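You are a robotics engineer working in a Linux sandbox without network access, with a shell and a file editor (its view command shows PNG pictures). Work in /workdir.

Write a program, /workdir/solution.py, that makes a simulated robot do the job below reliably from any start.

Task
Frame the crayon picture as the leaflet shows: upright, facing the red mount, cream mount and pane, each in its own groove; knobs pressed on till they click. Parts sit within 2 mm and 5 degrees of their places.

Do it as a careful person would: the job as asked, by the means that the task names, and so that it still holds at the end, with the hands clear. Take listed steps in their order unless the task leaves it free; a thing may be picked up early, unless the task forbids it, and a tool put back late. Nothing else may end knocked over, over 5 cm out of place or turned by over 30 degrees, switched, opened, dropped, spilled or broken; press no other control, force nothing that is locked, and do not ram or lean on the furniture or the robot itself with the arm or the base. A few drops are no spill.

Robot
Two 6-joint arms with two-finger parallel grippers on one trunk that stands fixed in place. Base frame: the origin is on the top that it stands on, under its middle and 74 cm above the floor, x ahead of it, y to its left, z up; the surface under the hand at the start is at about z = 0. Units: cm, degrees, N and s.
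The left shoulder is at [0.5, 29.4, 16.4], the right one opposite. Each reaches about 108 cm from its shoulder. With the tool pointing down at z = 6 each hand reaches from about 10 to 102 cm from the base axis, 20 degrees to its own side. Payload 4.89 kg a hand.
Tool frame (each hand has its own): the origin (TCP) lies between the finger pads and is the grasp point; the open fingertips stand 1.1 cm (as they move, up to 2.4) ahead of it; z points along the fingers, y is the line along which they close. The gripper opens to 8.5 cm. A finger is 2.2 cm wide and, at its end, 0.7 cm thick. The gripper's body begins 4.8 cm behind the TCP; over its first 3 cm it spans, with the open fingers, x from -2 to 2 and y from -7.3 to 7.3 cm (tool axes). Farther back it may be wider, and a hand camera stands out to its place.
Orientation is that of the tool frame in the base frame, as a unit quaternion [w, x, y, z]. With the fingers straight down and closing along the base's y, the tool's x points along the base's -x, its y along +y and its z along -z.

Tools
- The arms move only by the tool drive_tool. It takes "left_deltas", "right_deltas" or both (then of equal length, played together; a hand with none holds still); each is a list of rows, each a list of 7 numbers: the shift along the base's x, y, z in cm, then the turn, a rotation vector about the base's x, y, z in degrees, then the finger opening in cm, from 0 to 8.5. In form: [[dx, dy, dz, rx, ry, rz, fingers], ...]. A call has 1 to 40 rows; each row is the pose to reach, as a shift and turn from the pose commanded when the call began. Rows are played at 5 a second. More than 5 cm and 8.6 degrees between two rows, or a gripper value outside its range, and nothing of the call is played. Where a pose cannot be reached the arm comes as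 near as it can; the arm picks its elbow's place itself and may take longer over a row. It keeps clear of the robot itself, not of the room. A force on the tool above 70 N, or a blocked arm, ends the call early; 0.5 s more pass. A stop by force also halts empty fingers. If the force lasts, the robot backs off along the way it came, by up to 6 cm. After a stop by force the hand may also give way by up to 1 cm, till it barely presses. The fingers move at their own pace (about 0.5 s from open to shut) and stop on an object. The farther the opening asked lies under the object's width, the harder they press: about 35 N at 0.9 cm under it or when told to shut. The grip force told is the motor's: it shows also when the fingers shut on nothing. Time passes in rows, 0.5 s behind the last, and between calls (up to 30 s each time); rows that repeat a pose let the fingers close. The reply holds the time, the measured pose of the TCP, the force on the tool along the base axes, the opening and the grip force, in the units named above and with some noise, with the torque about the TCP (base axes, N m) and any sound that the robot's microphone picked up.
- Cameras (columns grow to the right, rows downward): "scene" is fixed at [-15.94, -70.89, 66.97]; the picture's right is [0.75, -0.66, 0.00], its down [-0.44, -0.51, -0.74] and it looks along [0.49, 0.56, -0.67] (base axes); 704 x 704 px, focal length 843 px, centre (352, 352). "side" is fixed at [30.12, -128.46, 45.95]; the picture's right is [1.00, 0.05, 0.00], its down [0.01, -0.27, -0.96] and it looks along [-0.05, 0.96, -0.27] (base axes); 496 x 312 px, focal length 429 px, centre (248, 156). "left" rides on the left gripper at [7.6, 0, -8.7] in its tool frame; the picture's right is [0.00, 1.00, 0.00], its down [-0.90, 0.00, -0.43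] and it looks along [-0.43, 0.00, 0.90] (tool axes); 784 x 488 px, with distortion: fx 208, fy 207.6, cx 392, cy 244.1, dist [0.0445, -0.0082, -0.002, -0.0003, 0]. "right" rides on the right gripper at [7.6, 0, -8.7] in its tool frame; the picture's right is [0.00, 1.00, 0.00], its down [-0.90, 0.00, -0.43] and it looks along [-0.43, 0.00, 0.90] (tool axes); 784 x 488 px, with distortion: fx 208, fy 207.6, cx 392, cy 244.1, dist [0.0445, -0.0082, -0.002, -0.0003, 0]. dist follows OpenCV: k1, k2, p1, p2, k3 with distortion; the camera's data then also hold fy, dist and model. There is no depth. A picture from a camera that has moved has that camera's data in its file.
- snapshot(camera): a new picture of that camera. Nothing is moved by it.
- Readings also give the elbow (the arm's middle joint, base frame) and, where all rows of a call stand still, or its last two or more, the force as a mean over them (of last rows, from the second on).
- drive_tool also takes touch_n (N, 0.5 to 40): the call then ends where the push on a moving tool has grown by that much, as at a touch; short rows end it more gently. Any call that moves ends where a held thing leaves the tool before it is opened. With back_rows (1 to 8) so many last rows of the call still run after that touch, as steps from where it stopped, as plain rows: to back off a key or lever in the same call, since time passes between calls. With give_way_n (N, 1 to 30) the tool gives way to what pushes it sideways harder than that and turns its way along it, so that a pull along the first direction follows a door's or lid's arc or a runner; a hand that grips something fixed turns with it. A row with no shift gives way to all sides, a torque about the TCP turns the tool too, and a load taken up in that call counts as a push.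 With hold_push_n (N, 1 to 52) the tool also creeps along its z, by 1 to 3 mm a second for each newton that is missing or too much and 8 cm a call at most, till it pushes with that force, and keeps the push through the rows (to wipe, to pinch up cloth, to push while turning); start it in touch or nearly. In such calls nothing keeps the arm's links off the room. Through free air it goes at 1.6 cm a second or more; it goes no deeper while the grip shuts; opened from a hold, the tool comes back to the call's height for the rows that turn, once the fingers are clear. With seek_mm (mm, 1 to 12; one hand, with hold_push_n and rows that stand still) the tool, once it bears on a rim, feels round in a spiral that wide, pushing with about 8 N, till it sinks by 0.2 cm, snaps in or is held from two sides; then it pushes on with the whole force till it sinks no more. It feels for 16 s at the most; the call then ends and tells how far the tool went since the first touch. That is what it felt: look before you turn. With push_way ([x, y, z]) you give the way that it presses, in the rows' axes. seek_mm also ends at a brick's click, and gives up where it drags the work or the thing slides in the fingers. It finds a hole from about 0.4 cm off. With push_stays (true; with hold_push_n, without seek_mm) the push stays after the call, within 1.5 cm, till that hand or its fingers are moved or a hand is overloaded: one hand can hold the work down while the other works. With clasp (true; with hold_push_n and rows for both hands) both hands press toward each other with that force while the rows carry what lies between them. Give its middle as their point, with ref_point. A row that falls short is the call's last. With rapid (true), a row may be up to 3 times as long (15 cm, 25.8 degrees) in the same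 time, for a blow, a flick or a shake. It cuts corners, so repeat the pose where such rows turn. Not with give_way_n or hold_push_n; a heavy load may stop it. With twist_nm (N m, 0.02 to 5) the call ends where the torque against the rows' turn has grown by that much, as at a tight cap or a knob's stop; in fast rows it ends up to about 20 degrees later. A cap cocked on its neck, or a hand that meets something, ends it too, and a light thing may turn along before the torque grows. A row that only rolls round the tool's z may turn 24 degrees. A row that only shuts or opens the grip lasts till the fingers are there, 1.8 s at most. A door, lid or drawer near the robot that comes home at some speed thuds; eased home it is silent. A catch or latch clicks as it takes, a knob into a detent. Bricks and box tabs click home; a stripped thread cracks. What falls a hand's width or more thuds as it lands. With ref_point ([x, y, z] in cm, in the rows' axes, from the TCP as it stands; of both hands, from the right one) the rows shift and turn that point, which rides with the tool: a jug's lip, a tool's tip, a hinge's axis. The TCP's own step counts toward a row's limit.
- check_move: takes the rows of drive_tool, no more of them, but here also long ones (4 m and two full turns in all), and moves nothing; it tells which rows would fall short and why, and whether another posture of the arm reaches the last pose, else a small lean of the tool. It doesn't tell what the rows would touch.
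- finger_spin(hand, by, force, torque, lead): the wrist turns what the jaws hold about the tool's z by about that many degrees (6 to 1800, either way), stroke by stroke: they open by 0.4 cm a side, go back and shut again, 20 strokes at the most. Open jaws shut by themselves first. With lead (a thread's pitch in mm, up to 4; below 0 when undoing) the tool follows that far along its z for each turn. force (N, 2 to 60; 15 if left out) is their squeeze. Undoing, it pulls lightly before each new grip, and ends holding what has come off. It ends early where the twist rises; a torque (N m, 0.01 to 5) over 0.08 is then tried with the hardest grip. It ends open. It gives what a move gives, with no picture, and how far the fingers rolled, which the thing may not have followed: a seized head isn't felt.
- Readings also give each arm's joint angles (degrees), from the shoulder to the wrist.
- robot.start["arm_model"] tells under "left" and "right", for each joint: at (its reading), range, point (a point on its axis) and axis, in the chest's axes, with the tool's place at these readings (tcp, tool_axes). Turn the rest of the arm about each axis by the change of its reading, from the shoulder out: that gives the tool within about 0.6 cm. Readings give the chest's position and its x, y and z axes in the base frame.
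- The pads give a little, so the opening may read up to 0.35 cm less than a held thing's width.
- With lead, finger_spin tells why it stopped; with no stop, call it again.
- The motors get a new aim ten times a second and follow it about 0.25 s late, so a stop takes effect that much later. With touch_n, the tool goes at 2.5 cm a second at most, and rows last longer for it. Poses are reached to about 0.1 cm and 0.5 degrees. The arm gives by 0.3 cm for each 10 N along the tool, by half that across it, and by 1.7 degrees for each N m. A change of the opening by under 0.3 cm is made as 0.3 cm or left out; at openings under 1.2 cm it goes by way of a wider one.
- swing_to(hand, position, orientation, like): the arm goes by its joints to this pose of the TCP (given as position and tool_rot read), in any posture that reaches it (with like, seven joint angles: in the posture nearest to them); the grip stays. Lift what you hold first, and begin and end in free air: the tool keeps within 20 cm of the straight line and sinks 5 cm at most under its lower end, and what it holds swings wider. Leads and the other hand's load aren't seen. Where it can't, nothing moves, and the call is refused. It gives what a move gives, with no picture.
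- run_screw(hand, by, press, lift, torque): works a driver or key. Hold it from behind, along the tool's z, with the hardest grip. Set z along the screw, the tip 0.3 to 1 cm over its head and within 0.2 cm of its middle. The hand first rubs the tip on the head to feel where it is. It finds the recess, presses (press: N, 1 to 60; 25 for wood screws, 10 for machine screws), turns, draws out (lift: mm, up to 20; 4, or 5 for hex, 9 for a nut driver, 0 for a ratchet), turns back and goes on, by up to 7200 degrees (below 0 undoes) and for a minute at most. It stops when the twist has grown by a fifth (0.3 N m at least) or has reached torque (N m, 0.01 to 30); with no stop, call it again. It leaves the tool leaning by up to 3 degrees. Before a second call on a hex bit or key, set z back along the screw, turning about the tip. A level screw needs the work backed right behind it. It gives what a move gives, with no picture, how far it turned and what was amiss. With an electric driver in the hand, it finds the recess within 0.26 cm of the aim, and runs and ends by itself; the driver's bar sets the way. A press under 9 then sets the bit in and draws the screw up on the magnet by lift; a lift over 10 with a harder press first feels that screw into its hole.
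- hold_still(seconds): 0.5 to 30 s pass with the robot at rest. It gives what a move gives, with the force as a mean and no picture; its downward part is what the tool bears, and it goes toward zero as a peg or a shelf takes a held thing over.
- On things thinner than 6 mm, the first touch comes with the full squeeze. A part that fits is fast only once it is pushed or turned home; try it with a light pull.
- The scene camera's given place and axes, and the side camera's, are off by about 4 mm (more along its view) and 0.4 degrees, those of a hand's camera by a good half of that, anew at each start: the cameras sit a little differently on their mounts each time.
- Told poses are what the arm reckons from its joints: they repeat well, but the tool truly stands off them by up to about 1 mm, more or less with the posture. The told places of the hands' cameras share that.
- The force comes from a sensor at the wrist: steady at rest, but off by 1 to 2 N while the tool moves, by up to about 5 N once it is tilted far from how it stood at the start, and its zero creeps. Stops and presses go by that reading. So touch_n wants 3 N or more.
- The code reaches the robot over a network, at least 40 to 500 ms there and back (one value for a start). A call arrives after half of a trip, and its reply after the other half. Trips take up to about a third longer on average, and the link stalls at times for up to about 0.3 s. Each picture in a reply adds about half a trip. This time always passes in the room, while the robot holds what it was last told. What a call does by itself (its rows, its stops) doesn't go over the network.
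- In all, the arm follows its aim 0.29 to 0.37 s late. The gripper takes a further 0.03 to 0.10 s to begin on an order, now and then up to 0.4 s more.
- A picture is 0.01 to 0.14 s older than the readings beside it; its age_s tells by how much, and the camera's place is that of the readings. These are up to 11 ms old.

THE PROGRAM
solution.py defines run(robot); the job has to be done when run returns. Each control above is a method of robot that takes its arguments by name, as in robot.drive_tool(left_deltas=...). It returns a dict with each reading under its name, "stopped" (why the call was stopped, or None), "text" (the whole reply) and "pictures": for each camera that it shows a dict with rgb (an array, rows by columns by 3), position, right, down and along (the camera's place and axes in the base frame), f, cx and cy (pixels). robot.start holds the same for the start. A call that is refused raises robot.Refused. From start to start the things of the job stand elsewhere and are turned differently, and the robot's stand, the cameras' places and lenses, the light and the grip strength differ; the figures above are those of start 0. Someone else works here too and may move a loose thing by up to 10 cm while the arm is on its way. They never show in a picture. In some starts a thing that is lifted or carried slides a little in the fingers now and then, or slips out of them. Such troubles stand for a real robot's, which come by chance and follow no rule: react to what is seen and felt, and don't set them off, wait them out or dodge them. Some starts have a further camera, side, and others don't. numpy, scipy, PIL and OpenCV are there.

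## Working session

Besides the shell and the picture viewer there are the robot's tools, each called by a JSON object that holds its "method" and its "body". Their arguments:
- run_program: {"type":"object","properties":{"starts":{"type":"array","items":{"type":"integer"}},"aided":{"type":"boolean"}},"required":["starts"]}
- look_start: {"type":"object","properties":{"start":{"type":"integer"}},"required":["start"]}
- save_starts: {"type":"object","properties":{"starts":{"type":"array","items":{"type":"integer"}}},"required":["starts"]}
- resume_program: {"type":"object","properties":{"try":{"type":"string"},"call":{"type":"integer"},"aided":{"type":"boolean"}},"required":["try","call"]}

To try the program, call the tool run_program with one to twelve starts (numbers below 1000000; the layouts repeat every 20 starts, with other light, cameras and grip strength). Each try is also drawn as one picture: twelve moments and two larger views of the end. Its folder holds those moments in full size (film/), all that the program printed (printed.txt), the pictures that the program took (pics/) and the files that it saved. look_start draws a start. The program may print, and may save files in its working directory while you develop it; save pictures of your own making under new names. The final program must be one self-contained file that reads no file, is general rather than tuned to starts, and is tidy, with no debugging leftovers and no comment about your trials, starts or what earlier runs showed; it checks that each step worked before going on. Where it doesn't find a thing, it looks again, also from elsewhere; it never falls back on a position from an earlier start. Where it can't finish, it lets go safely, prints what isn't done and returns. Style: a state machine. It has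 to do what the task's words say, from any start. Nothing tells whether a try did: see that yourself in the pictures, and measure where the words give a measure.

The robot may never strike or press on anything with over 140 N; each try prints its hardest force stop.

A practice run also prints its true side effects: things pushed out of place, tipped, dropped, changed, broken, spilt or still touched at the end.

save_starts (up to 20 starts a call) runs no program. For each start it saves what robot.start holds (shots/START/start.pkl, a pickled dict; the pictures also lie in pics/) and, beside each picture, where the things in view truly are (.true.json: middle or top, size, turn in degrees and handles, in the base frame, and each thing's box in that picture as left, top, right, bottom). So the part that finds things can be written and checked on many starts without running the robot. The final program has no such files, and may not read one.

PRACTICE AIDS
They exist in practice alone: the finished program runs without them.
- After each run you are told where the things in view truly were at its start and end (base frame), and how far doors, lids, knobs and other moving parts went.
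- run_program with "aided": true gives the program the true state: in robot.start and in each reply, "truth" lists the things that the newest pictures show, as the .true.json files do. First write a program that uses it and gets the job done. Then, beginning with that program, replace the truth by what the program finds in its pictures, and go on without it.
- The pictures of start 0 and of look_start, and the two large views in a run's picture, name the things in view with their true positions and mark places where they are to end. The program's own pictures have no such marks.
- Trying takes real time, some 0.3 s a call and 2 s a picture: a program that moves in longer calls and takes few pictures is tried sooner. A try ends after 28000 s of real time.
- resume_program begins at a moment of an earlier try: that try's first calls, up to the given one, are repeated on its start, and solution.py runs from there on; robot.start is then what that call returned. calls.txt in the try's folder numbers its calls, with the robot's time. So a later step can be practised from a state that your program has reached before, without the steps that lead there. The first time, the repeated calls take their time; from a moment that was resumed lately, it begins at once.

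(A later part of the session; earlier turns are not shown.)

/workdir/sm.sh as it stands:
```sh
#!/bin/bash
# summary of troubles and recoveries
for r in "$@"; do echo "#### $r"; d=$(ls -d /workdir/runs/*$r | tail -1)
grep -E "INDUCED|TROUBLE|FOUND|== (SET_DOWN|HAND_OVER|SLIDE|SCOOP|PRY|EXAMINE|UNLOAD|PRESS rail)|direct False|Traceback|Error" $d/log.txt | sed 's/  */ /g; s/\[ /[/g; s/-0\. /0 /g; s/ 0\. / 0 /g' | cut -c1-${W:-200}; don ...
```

{"method": "run_program", "body": {"starts": [524,525,526,527,528,529,530,531,532,533,534,535]}}

```text
start 524: the program ran to its end; ended at 806 s after 332 calls; force stops 0; side effects: none; picture: runs/052_start524/film.png
truly, at the start (base frame, cm): slate frame foot middle [30.7, 11.5, 1.3], turned 87.0 degrees; grooved frame post middle [42.8, -28.5, 8.8], turned -81.0 degrees; grooved frame post middle [43.9, -35.9, 8.8], turned -81.0 degrees; frame top rail middle [35.8, -22.5, 3.3], turned 9.0 degrees; mounted crayon picture middle [29.1, 42.3, 6.7], turned -77.0 degrees; red window mount middle [41.3, 45.0, 6.6], turned -77.0 degrees; cream window mount middle [23.1, 41.0, 6.6], turned -77.0 degrees; acrylic pane middle [35.2, 43.7, 6.6], turned -77.0 degrees; brass frame knob middle [30.9, -30.3, 2.7], turned -81.0 degrees; brass frame knob middle [32.1, -37.8, 2.7], turned -81.0 degrees; picture frame leaflet middle [62.5, 7.4, 13.3], turned -92.0 degrees; frame parts board middle [37.0, -30.4, 1.6], turned -81.0 degrees; sheet board middle [33.1, 43.2, 0.9], turned -77.0 degrees
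truly, at the end (base frame, cm): slate frame foot middle [30.7, 11.5, 1.3], turned 87.0 degrees; grooved frame post middle [31.2, 20.6, 9.4], turned -93.0 degrees; grooved frame post middle [30.2, 2.6, 9.4], turned 87.0 degrees; frame top rail middle [30.7, 11.5, 15.7], turned 87.0 degrees; mounted crayon picture middle [31.7, 11.5, 8.7], turned -93.0 degrees; red window mount middle [31.0, 11.6, 8.7], turned -93.0 degrees; cream window mount middle [30.3, 11.6, 8.7], turned -93.0 degrees; acrylic pane middle [29.6, 11.6, 8.7], turned -93.0 degrees; brass frame knob middle [31.2, 20.9, 17.3], turned -3.0 degrees; brass frame knob middle [30.2, 2.3, 17.3], turned 27.0 degrees; frame parts board middle [37.0, -30.4, 1.6], turned -81.0 degrees; sheet board middle [33.1, 43.2, 0.9], turned -77.0 degrees; picture frame leaflet middle [62.5, 7.4, 13.3], turned -92.0 degrees
The picture is framed.
mounted 9 clicks 2

start 525: the program ran to its end; ended at 785 s after 303 calls; force stops 0; side effects: none; picture: runs/052_start525/film.png
truly, at the start (base frame, cm): slate frame foot middle [27.4, -3.4, 1.3], turned -99.0 degrees; grooved frame post middle [40.4, -33.1, 8.8], turned -96.0 degrees; grooved frame post middle [39.6, -40.5, 8.8], turned -96.0 degrees; frame top rail middle [35.1, -25.5, 3.3], turned -6.0 degrees; mounted crayon picture middle [30.5, 33.8, 6.7], turned -98.0 degrees; red window mount middle [42.9, 32.1, 6.6], turned -98.0 degrees; cream window mount middle [24.5, 34.7, 6.6], turned -98.0 degrees; acrylic pane middle [36.7, 33.0, 6.6], turned -98.0 degrees; brass frame knob middle [28.4, -31.8, 2.7], turned -96.0 degrees; brass frame knob middle [27.6, -39.2, 2.7], turned -96.0 degrees; sheet board middle [34.6, 33.3, 0.9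], turned -98.0 degrees; picture frame leaflet middle [62.5, -2.5, 13.3], turned -90.0 degrees; frame parts board middle [34.3, -33.4, 1.6], turned -96.0 degrees
truly, at the end (base frame, cm): slate frame foot middle [27.4, -3.4, 1.3], turned -99.0 degrees; grooved frame post middle [28.8, 5.5, 9.4], turned -99.0 degrees; grooved frame post middle [26.0, -12.3, 9.4], turned 81.0 degrees; frame top rail middle [27.4, -3.4, 15.7], turned 81.0 degrees; mounted crayon picture middle [28.4, -3.5, 8.7], turned -99.0 degrees; red window mount middle [27.7, -3.5, 8.7], turned -99.0 degrees; cream window mount middle [27.1, -3.3, 8.7], turned -99.0 degrees; acrylic pane middle [26.4, -3.3, 8.7], turned -99.0 degrees; brass frame knob middle [28.8, 5.8, 17.3], turned -69.0 degrees; brass frame knob middle [26.0, -12.6, 17.3], turned -99.0 degrees; sheet board middle [34.6, 33.3, 0.9], turned -98.0 degrees; frame parts board middle [34.3, -33.4, 1.6], turned -96.0 degrees
The picture is framed.
mounted 9 clicks 2

start 526: the program ran to its end; ended at 886 s after 364 calls; force stops 0; side effects: none; picture: runs/052_start526/film.png
truly, at the start (base frame, cm): slate frame foot middle [39.2, 4.6, 1.3], turned -68.0 degrees; grooved frame post middle [43.7, -35.0, 8.8], turned -95.0 degrees; grooved frame post middle [43.1, -42.5, 8.8], turned -95.0 degrees; frame top rail middle [38.4, -27.5, 3.3], turned -5.0 degrees; mounted crayon picture middle [28.8, 38.2, 6.7], turned -74.0 degrees; red window mount middle [40.8, 41.7, 6.6], turned -74.0 degrees; cream window mount middle [22.9, 36.5, 6.6], turned -74.0 degrees; acrylic pane middle [34.8, 39.9, 6.6], turned -74.0 degrees; brass frame knob middle [31.8, -33.9, 2.7], turned -95.0 degrees; brass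 frame knob middle [31.1, -41.3, 2.7], turned -95.0 degrees; picture frame leaflet middle [62.0, 1.5, 13.3], turned -90.0 degrees; frame parts board middle [37.7, -35.4, 1.6], turned -95.0 degrees; sheet board middle [32.8, 39.3, 0.9], turned -74.0 degrees
truly, at the end (base frame, cm): slate frame foot middle [39.2, 4.6, 1.3], turned -68.0 degrees; grooved frame post middle [35.8, 13.0, 9.4], turned -68.0 degrees; grooved frame post middle [42.6, -3.7, 9.4], turned 112.0 degrees; frame top rail middle [39.2, 4.7, 15.7], turned 112.0 degrees; mounted crayon picture middle [40.1, 5.0, 8.7], turned -68.0 degrees; red window mount middle [39.5, 4.7, 8.7], turned -68.0 degrees; cream window mount middle [38.9, 4.5, 8.7], turned -68.0 degrees; acrylic pane middle [38.2, 4.2, 8.7], turned -68.0 degrees; brass frame knob middle [35.7, 13.2, 17.3], turned -8.0 degrees; brass frame knob middle [42.7, -4.0, 17.3], turned -68.0 degrees; frame parts board middle [37.7, -35.4, 1.6], turned -95.0 degrees; sheet board middle [32.8, 39.3, 0.9], turned -74.0 degrees
insert: the pane did not go in
The picture is framed.
mounted 9 clicks 2

start 527: the program ran to its end; ended at 731 s after 321 calls; force stops 0; side effects: none; picture: runs/052_start527/film.png
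truly, at the start (base frame, cm): slate frame foot middle [35.4, 6.1, 1.3], turned -45.0 degrees; grooved frame post middle [40.4, -27.0, 8.8], turned -96.0 degrees; grooved frame post middle [39.7, -34.5, 8.8], turned -96.0 degrees; frame top rail middle [35.2, -19.5, 3.3], turned -6.0 degrees; mounted crayon picture middle [27.2, 39.3, 6.7], turned -80.0 degrees; red window mount middle [39.4, 41.6, 6.6], turned -80.0 degrees; cream window mount middle [21.2, 38.2, 6.6], turned -80.0 degrees; acrylic pane middle [33.3, 40.4, 6.6], turned -80.0 degrees; brass frame knob middle [28.5, -25.8, 2.7], turned -96.0 degrees; brass frame knob middle [27.7, -33.3, 2.7], turned -96.0 degrees; picture frame leaflet middle [60.8, 9.7, 13.3], turned -92.0 degrees; sheet board middle [31.2, 40.0, 0.9], turned -80.0 degrees; frame parts board middle [34.4, -27.4, 1.6], turned -96.0 degrees
truly, at the end (base frame, cm): slate frame foot middle [35.4, 6.1, 1.3], turned -45.0 degrees; grooved frame post middle [41.7, -0.3, 9.4], turned 135.0 degrees; grooved frame post middle [29.1, 12.5, 9.4], turned -46.0 degrees; frame top rail middle [35.5, 6.1, 15.7], turned 134.0 degrees; mounted crayon picture middle [36.2, 6.8, 8.7], turned -45.0 degrees; red window mount middle [35.7, 6.3, 8.7], turned -45.0 degrees; cream window mount middle [35.2, 5.9, 8.7], turned -45.0 degrees; acrylic pane middle [34.7, 5.4, 8.7], turned -45.0 degrees; brass frame knob middle [28.9, 12.7, 17.3], turned -76.0 degrees; brass frame knob middle [42.0, -0.5, 17.3], turned -75.0 degrees; frame parts board middle [34.4, -27.4, 1.6], turned -96.0 degrees; picture frame leaflet middle [60.8, 9.7, 13.3], turned -92.0 degrees; sheet board middle [31.2, 40.0, 0.9], turned -80.0 degrees
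The picture is framed.
mounted 9 clicks 2

start 528: the program ran to its end; ended at 848 s after 359 calls; force stops 0; side effects: none; picture: runs/052_start528/film.png
truly, at the start (base frame, cm): slate frame foot middle [31.2, 6.7, 1.3], turned 45.0 degrees; grooved frame post middle [34.5, -22.3, 8.8], turned -85.0 degrees; grooved frame post middle [35.2, -29.8, 8.8], turned -85.0 degrees; frame top rail middle [27.9, -16.0, 3.3], turned 5.0 degrees; mounted crayon picture middle [25.3, 38.3, 6.7], turned -95.0 degrees; red window mount middle [37.8, 37.3, 6.6], turned -95.0 degrees; cream window mount middle [19.2, 38.7, 6.6], turned -95.0 degrees; acrylic pane middle [31.5, 37.8, 6.6], turned -95.0 degrees; brass frame knob middle [22.6, -23.5, 2.7], turned -85.0 degrees; brass frame knob middle [23.3, -31.0, 2.7], turned -85.0 degrees; picture frame leaflet middle [57.5, -5.2, 13.3], turned -91.0 degrees; sheet board middle [29.4, 37.9, 0.9], turned -95.0 degrees
truly, at the end (base frame, cm): slate frame foot middle [31.2, 6.7, 1.3], turned 45.0 degrees; grooved frame post middle [37.6, 13.0, 9.4], turned -135.0 degrees; grooved frame post middle [24.9, 0.3, 9.4], turned 45.0 degrees; frame top rail middle [31.2, 6.7, 15.7], turned 45.0 degrees; mounted crayon picture middle [32.0, 5.9, 8.7], turned -135.0 degrees; red window mount middle [31.5, 6.4, 8.7], turned -135.0 degrees; cream window mount middle [31.1, 6.9, 8.7], turned -135.0 degrees; acrylic pane middle [30.5, 7.4, 8.7], turned -135.0 degrees; brass frame knob middle [37.8, 13.2, 17.3], turned -78.0 degrees; brass frame knob middle [24.6, 0.1, 17.3], turned -105.0 degrees; sheet board middle [29.3, 37.9, 0.9], turned -95.0 degrees; picture frame leaflet middle [57.5, -5.2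, 13.3], turned -91.0 degrees; frame parts board middle [28.6, -23.9, 1.6], turned -85.0 degrees
grasp: the knob did not come along
The picture is framed.
mounted 9 clicks 2

start 529: the program ran to its end; ended at 765 s after 335 calls; force stops 0; side effects: none; picture: runs/052_start529/film.png
truly, at the start (base frame, cm): slate frame foot middle [32.3, -8.6, 1.3], turned -174.0 degrees; grooved frame post middle [41.6, -44.1, 8.8], turned -92.0 degrees; grooved frame post middle [41.4, -51.6, 8.8], turned -92.0 degrees; frame top rail middle [35.9, -36.9, 3.3], turned -2.0 degrees; mounted crayon picture middle [28.4, 18.7, 6.7], turned -98.0 degrees; red window mount middle [40.8, 17.0, 6.6], turned -98.0 degrees; cream window mount middle [22.4, 19.5, 6.6], turned -98.0 degrees; acrylic pane middle [34.6, 17.8, 6.6], turned -98.0 degrees; brass frame knob middle [29.6, -43.7, 2.7], turned -92.0 degrees; brass frame knob middle [29.4, -51.2, 2.7], turned -92.0 degrees; picture frame leaflet middle [61.8, -4.9, 13.3], turned -88.0 degrees; sheet board middle [32.5, 18.1, 0.9], turned -98.0 degrees
truly, at the end (base frame, cm): slate frame foot middle [32.3, -8.6, 1.3], turned -174.0 degrees; grooved frame post middle [41.3, -7.7, 9.4], turned -174.0 degrees; grooved frame post middle [23.4, -9.6, 9.4], turned 6.0 degrees; frame top rail middle [32.3, -8.6, 15.7], turned 6.0 degrees; mounted crayon picture middle [32.4, -9.7, 8.7], turned -174.0 degrees; red window mount middle [32.3, -9.0, 8.7], turned -174.0 degrees; cream window mount middle [32.3, -8.3, 8.7], turned -174.0 degrees; acrylic pane middle [32.2, -7.6, 8.7], turned -174.0 degrees; brass frame knob middle [23.0, -9.7, 17.3], turned -54.0 degrees; brass frame knob middle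 [41.6, -7.6, 17.3], turned 6.0 degrees; frame parts board middle [35.6, -44.9, 1.6], turned -92.0 degrees; sheet board middle [32.5, 18.1, 0.9], turned -98.0 degrees
The picture is framed.
mounted 9 clicks 2

start 530: the program ran to its end; ended at 1084 s after 422 calls; force stops 0; side effects: none; picture: runs/052_start530/film.png
truly, at the start (base frame, cm): slate frame foot middle [33.1, -2.3, 1.3], turned 146.0 degrees; grooved frame post middle [39.1, -31.8, 8.8], turned -90.0 degrees; grooved frame post middle [39.1, -39.3, 8.8], turned -90.0 degrees; frame top rail middle [33.2, -24.8, 3.3], turned 0.0 degrees; mounted crayon picture middle [29.7, 29.9, 6.7], turned -94.0 degrees; red window mount middle [42.1, 29.0, 6.6], turned -94.0 degrees; cream window mount middle [23.6, 30.3, 6.6], turned -94.0 degrees; acrylic pane middle [35.9, 29.5, 6.6], turned -94.0 degrees; brass frame knob middle [27.1, -31.7, 2.7], turned -90.0 degrees; brass frame knob middle [27.1, -39.2, 2.7], turned -90.0 degrees; picture frame leaflet middle [61.7, -8.2, 13.3], turned -94.0 degrees; sheet board middle [33.8, 29.6, 0.9], turned -94.0 degrees; frame parts board middle [33.1, -32.8, 1.6], turned -90.0 degrees
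truly, at the end (base frame, cm): slate frame foot middle [33.1, -2.3, 1.3], turned 146.0 degrees; grooved frame post middle [40.6, -7.3, 9.4], turned 146.0 degrees; grooved frame post middle [25.6, 2.8, 9.4], turned -34.0 degrees; frame top rail middle [33.1, -2.2, 15.7], turned -34.0 degrees; mounted crayon picture middle [33.7, -1.4, 8.7], turned -34.0 degrees; red window mount middle [33.3, -2.0, 8.7], turned -34.0 degrees; cream window mount middle [32.9, -2.6, 8.7], turned -34.0 degrees; acrylic pane middle [32.5, -3.2, 8.7], turned -34.0 degrees; brass frame knob middle [25.3, 2.9, 17.3], turned -64.0 degrees; brass frame knob middle [40.8, -7.4, 17.3], turned -139.0 degrees; sheet board middle [33.8, 29.6, 0.9], turned -94.0 degrees; frame parts board middle [33.1, -32.8, 1.6], turned -90.0 degrees; picture frame leaflet middle [61.7, -8.2, 13.3], turned -94.0 degrees
carry: the right arm did not arrive (stopped in row 12 (right hand): the held thing left the tool; the commanded pose is now the measured one)
The picture is framed.
mounted 9 clicks 2

start 531: the program ran to its end; ended at 886 s after 381 calls; force stops 0; side effects: none; picture: runs/052_start531/film.png
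truly, at the start (base frame, cm): slate frame foot middle [32.1, -8.2, 1.3], turned -20.0 degrees; grooved frame post middle [40.0, -36.6, 8.8], turned -87.0 degrees; grooved frame post middle [40.4, -44.1, 8.8], turned -87.0 degrees; frame top rail middle [33.6, -29.9, 3.3], turned 3.0 degrees; mounted crayon picture middle [28.5, 30.7, 6.7], turned -76.0 degrees; red window mount middle [40.6, 33.8, 6.6], turned -76.0 degrees; cream window mount middle [22.6, 29.2, 6.6], turned -76.0 degrees; acrylic pane middle [34.5, 32.3, 6.6], turned -76.0 degrees; brass frame knob middle [28.0, -37.3, 2.7], turned -87.0 degrees; brass frame knob middle [28.4, -44.8, 2.7], turned -87.0 degrees; frame parts board middle [34.0, -37.9, 1.6], turned -87.0 degrees
truly, at the end (base frame, cm): slate frame foot middle [32.1, -8.2, 1.3], turned -20.0 degrees; grooved frame post middle [40.6, -11.3, 9.4], turned 160.0 degrees; grooved frame post middle [23.7, -5.1, 9.4], turned -20.0 degrees; frame top rail middle [32.2, -8.2, 15.7], turned -20.0 degrees; mounted crayon picture middle [32.5, -7.2, 8.7], turned -20.0 degrees; red window mount middle [32.2, -7.9, 8.7], turned 160.0 degrees; cream window mount middle [32.0, -8.6, 8.7], turned -20.0 degrees; acrylic pane middle [31.8, -9.2, 8.7], turned -20.0 degrees; brass frame knob middle [23.4, -5.0, 17.3], turned -80.0 degrees; brass frame knob middle [40.9, -11.4, 17.3], turned -80.0 degrees; frame parts board middle [34.0, -37.9, 1.6], turned -87.0 degrees; sheet board middle [32.5, 31.8, 0.9], turned -76.0 degrees
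grasp: the red mount did not come along
The picture is framed.
mounted 9 clicks 2

start 532: the program ran to its end; ended at 1158 s after 443 calls; force stops 0; side effects: none; picture: runs/052_start532/film.png
truly, at the start (base frame, cm): slate frame foot middle [31.5, 8.0, 1.3], turned 67.0 degrees; grooved frame post middle [44.4, -28.7, 8.8], turned -86.0 degrees; grooved frame post middle [44.9, -36.2, 8.8], turned -86.0 degrees; frame top rail middle [38.0, -22.1, 3.3], turned 4.0 degrees; mounted crayon picture middle [28.2, 40.3, 6.7], turned -90.0 degrees; red window mount middle [40.7, 40.2, 6.6], turned -90.0 degrees; cream window mount middle [22.1, 40.3, 6.6], turned -90.0 degrees; acrylic pane middle [34.4, 40.2, 6.6], turned -90.0 degrees; brass frame knob middle [32.5, -29.5, 2.7], turned -86.0 degrees; brass frame knob middle [32.9, -37.0, 2.7], turned -86.0 degrees; picture frame leaflet middle [61.4, 9.0, 13.3], turned -88.0 degrees; sheet board middle [32.3, 40.2, 0.9], turned -90.0 degrees; frame parts board middle [38.5, -30.1, 1.6], turned -86.0 degrees
truly, at the end (base frame, cm): slate frame foot middle [31.5, 8.0, 1.3], turned 67.0 degrees; grooved frame post middle [35.0, 16.3, 9.4], turned -113.0 degrees; grooved frame post middle [28.0, -0.4, 9.4], turned 67.0 degrees; frame top rail middle [31.6, 7.9, 15.7], turned 67.0 degrees; mounted crayon picture middle [32.5, 7.6, 8.7], turned -113.0 degrees; red window mount middle [31.9, 7.8, 8.7], turned -113.0 degrees; cream window mount middle [31.2, 8.1, 8.7], turned -113.0 degrees; acrylic pane middle [30.6, 8.4, 8.7], turned -113.0 degrees; brass frame knob middle [27.9, -0.7, 17.3], turned 175.0 degrees; brass frame knob middle [35.2, 16.5, 17.3], turned 7.0 degrees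; frame parts board middle [38.5, -30.1, 1.6], turned -86.0 degrees; sheet board middle [32.3, 40.2, 0.9], turned -90.0 degrees; picture frame leaflet middle [61.4, 9.0, 13.3], turned -88.0 degrees
align: the post touched something on its way down
carry: the right arm did not arrive (stopped in row 6 (right hand): the held thing left the tool; the commanded pose is now the measured one)
The picture is framed.
mounted 9 clicks 2

start 533: the program ran to its end; ended at 760 s after 312 calls; force stops 0; side effects: none; picture: runs/052_start533/film.png
truly, at the start (base frame, cm): slate frame foot middle [39.4, 10.5, 1.3], turned 102.0 degrees; grooved frame post middle [39.2, -19.9, 8.8], turned -76.0 degrees; grooved frame post middle [41.0, -27.2, 8.8], turned -76.0 degrees; frame top rail middle [31.6, -14.6, 3.3], turned 14.0 degrees; mounted crayon picture middle [32.0, 44.3, 6.7], turned -86.0 degrees; red window mount middle [44.5, 45.2, 6.6], turned -86.0 degrees; cream window mount middle [25.9, 43.9, 6.6], turned -86.0 degrees; acrylic pane middle [38.2, 44.8, 6.6], turned -86.0 degrees; brass frame knob middle [27.6, -22.9, 2.7], turned -76.0 degrees; brass frame knob middle [29.4, -30.2, 2.7], turned -76.0 degrees; picture frame leaflet middle [62.5, 7.5, 13.3], turned -90.0 degrees; sheet board middle [36.1, 44.6, 0.9], turned -86.0 degrees; frame parts board middle [33.6, -22.4, 1.6], turned -76.0 degrees
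truly, at the end (base frame, cm): slate frame foot middle [39.4, 10.5, 1.3], turned 102.0 degrees; grooved frame post middle [37.6, 19.3, 9.4], turned -78.0 degrees; grooved frame post middle [41.3, 1.7, 9.4], turned 102.0 degrees; frame top rail middle [39.5, 10.5, 15.7], turned 102.0 degrees; mounted crayon picture middle [40.5, 10.7, 8.7], turned -78.0 degrees; red window mount middle [39.8, 10.5, 8.7], turned -78.0 degrees; cream window mount middle [39.1, 10.4, 8.7], turned -78.0 degrees; acrylic pane middle [38.4, 10.3, 8.7], turned -78.0 degrees; brass frame knob middle [37.5, 19.6, 17.3], turned -18.0 degrees; brass frame knob middle [41.4, 1.4, 17.3], turned -49.0 degrees; sheet board middle [36.1, 44.6, 0.9], turned -86.0 degrees; frame parts board middle [33.6, -22.4, 1.6], turned -76.0 degrees; picture frame leaflet middle [62.5, 7.5, 13.3], turned -90.0 degrees
The picture is framed.
mounted 9 clicks 2

start 534: the program ran to its end; ended at 1107 s after 358 calls; force stops 0; side effects: none; picture: runs/052_start534/film.png
truly, at the start (base frame, cm): slate frame foot middle [30.1, 5.1, 1.3], turned -81.0 degrees; grooved frame post middle [38.4, -34.2, 8.8], turned -86.0 degrees; grooved frame post middle [39.0, -41.7, 8.8], turned -86.0 degrees; frame top rail middle [31.9, -27.7, 3.3], turned 4.0 degrees; mounted crayon picture middle [24.9, 38.1, 6.7], turned -90.0 degrees; red window mount middle [37.4, 38.2, 6.6], turned -90.0 degrees; cream window mount middle [18.8, 38.1, 6.6], turned -90.0 degrees; acrylic pane middle [31.1, 38.2, 6.6], turned -90.0 degrees; brass frame knob middle [26.5, -35.1, 2.7], turned -86.0 degrees; brass frame knob middle [27.0, -42.6, 2.7], turned -86.0 degrees; picture frame leaflet middle [57.1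, 5.6, 13.3], turned -88.0 degrees; frame parts board middle [32.5, -35.7, 1.6], turned -86.0 degrees; sheet board middle [29.0, 38.2, 0.9], turned -90.0 degrees
truly, at the end (base frame, cm): slate frame foot middle [30.1, 5.1, 1.3], turned -81.0 degrees; grooved frame post middle [28.7, 14.0, 9.4], turned -82.0 degrees; grooved frame post middle [31.4, -3.8, 9.4], turned 98.0 degrees; frame top rail middle [31.9, -22.0, 1.7], turned 4.0 degrees; mounted crayon picture middle [31.1, 5.2, 8.7], turned -81.0 degrees; red window mount middle [30.4, 5.1, 8.7], turned -82.0 degrees; cream window mount middle [29.7, 5.1, 8.7], turned -81.0 degrees; acrylic pane middle [29.0, 4.9, 8.7], turned -81.0 degrees; brass frame knob middle [26.5, -35.1, 2.7], turned -86.0 degrees; brass frame knob middle [27.0, -42.6, 2.7], turned -86.0 degrees; frame parts board middle [32.5, -35.7, 1.6], turned -86.0 degrees; sheet board middle [29.0, 38.2, 0.9], turned -90.0 degrees; picture frame leaflet middle [57.1, 5.6, 13.3], turned -88.0 degrees
carry: the right arm did not arrive (stopped in row 6 (right hand): the held thing left the tool; the commanded pose is now the measured one)
plan: there is no clear grasp for the rail
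plan: there is no clear grasp for the rail
plan: there is no clear grasp for the rail
plan: there is no clear grasp for the rail
Not done: the rail is not put in; the knob is not put in; the knob is not put in
mounted 6 clicks 0

start 535: the program ran to its end; ended at 813 s after 338 calls; force stops 0; side effects: none; picture: runs/052_start535/film.png
truly, at the start (base frame, cm): slate frame foot middle [29.7, -2.5, 1.3], turned 40.0 degrees; grooved frame post middle [35.7, -32.7, 8.8], turned -95.0 degrees; grooved frame post middle [35.0, -40.2, 8.8], turned -95.0 degrees; frame top rail middle [30.4, -25.2, 3.3], turned -5.0 degrees; mounted crayon picture middle [24.2, 32.7, 6.6], turned -93.0 degrees; red window mount middle [36.7, 32.2, 6.6], turned -93.0 degrees; cream window mount middle [18.1, 33.0, 6.6], turned -93.0 degrees; acrylic pane middle [30.4, 32.5, 6.6], turned -93.0 degrees; brass frame knob middle [23.8, -31.6, 2.7], turned -95.0 degrees; brass frame knob middle [23.1, -39.1, 2.7], turned -95.0 degrees; picture frame leaflet middle [57.5, -2.5, 13.3], turned -90.0 degrees; sheet board middle [28.3, 32.6, 0.9], turned -93.0 degrees; frame parts board middle [29.6, -33.2, 1.6], turned -95.0 degrees
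truly, at the end (base frame, cm): slate frame foot middle [29.7, -2.5, 1.3], turned 40.0 degrees; grooved frame post middle [36.7, 3.2, 9.4], turned -140.0 degrees; grooved frame post middle [22.7, -8.3, 9.4], turned 40.0 degrees; frame top rail middle [29.7, -2.5, 15.7], turned 40.0 degrees; mounted crayon picture middle [30.4, -3.3, 8.7], turned -140.0 degrees; red window mount middle [30.0, -2.8, 8.7], turned -140.0 degrees; cream window mount middle [29.5, -2.2, 8.7], turned -141.0 degrees; acrylic pane middle [29.0, -1.7, 8.7], turned -141.0 degrees; brass frame knob middle [36.9, 3.4, 17.3], turned -110.0 degrees; brass frame knob middle [22.5, -8.5, 17.3], turned 99.0 degrees; frame parts board middle [29.6, -33.2, 1.6], turned -95.0 degrees; sheet board middle [28.2, 32.6, 0.9], turned -92.0 degrees
The picture is framed.
mounted 9 clicks 2
```

```bash
cd /workdir && ./sm.sh 052_start534 052_start532 052_start530 052_start531 052_start526; ls runs/052_start534/pics | tail -30 | tr '\n' ' '; grep -E "^ *[0-9.]+ == " runs/052_start534/log.txt | tail -22
```

```text
#### 052_start534
 602.0 !! TROUBLE the right arm did not arrive (stopped in row 6 (right hand): the held thing left the tool; the commanded pose is now the measured one)
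 706.9 FOUND rail [31.95 -21.94 1.65] z axis [-0.05 0.66 0.75] y axis [0.05 -0.75 0.66] []
 706.9 !! TROUBLE there is no clear grasp for the rail
 826.4 FOUND rail [31.94 -21.95 1.63] z axis [-0.04 0.67 0.74] y axis [0.05 -0.74 0.67] []
 826.4 !! TROUBLE there is no clear grasp for the rail
 940.7 FOUND rail [31.98 -21.92 1.64] z axis [-0.05 0.67 0.74] y axis [0.05 -0.74 0.67] []
 940.7 !! TROUBLE there is no clear grasp for the rail
1061.3 FOUND rail [31.95 -21.94 1.63] z axis [-0.04 0.67 0.74] y axis [0.05 -0.74 0.67] []
1061.3 !! TROUBLE there is no clear grasp for the rail
1061.3 == UNLOAD rail right call 347 cpu 365
#### 052_start532
 136.3 !! TROUBLE the post touched something on its way down
 142.1 == EXAMINE post right call 61 cpu 23
 736.5 !! TROUBLE the right arm did not arrive (stopped in row 6 (right hand): the held thing left the tool; the commanded pose is now the measured one)
 832.9 FOUND knob [44.96 1.23 1.09] z axis [0.58 -0.81 -0.08] y axis [0.81 0.58 0 ] []
 832.9 plan left knob grasp [-1.69 0 1.15 0 -70. 0 ] open 4.6 direct False
 887.6 == EXAMINE knob left call 361 cpu 181
 904.5 == SET_DOWN knob left call 368 cpu 187
1043.3 FOUND knob [44.05 8.54 0.89] z axis [0. 0 1.] y axis [0.59 -0.81 0 ] []
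#### 052_start530
 667.2 !! TROUBLE the right arm did not arrive (stopped in row 12 (right hand): the held thing left the tool; the commanded pose is now the measured one)
 763.9 FOUND knob [32.9 -19.14 1.09] z axis [0.72 -0.69 -0.06] y axis [0.69 0.72 0 ] []
 763.9 plan right knob grasp [-1.69 0 0.55 0 -90. 180. ] open 4.6 direct False
 822.5 == EXAMINE knob right call 338 cpu 174
 846.3 == SET_DOWN knob right call 346 cpu 182
 973.4 FOUND knob [28.29 -12.7 0.85] z axis [0. 0 1.] y axis [-0.2 -0.98 0 ] []
#### 052_start531
 304.3 !! TROUBLE the red mount did not come along
 431.3 FOUND red mount [40.29 33.79 6.52] z axis [0.01 0 1. ] y axis [0.97 0.25 -0.01] []
#### 052_start526
 548.1 !! TROUBLE the pane did not go in
 554.1 == EXAMINE pane left call 226 cpu 84
368_right.json 368_right.png 371_right.json 371_right.png 375_left.json 375_left.png 377_left.json 377_left.png 380_right.json 380_right.png 383_right.json 383_right.png 386_right.json 386_right.png 388_right.json 388_right.png 391_right.json 391_right.png 394_right.json 394_right.png 397_right.json 397_right.png 399_right.json 399_right.png 403_left.json 403_left.png 406_left.json 406_left.png 408_left.json 408_left.png  554.0 == INSERT pane left call 215 cpu 90
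 566.3 == RELEASE pane left call 218 cpu 91
 571.5 == VERIFY pane left call 221 cpu 91
 571.5 == PLAN  left call 223 cpu 92
 571.5 == APPROACH rail right call 223 cpu 92
 588.2 == GRASP rail right call 230 cpu 93
 599.2 == CARRY rail right call 236 cpu 93
 602.0 == RECOVER rail right call 237 cpu 94
 612.4 == SEARCH rail right call 241 cpu 94
 706.9 == PLAN rail right call 266 cpu 154
 706.9 == RECOVER rail right call 266 cpu 157
 706.9 == SEARCH rail right call 266 cpu 157
 826.4 == PLAN rail right call 294 cpu 217
 826.4 == RECOVER rail right call 294 cpu 221
 826.4 == SEARCH rail right call 294 cpu 221
 940.7 == PLAN rail right call 321 cpu 288
 940.7 == RECOVER rail right call 321 cpu 293
 940.7 == SEARCH rail right call 321 cpu 293
1061.3 == PLAN rail right call 347 cpu 360
1061.3 == UNLOAD rail right call 347 cpu 365
1061.3 == INSPECT rail right call 347 cpu 365
1100.2 == RETIRE rail right call 356 cpu 368
```

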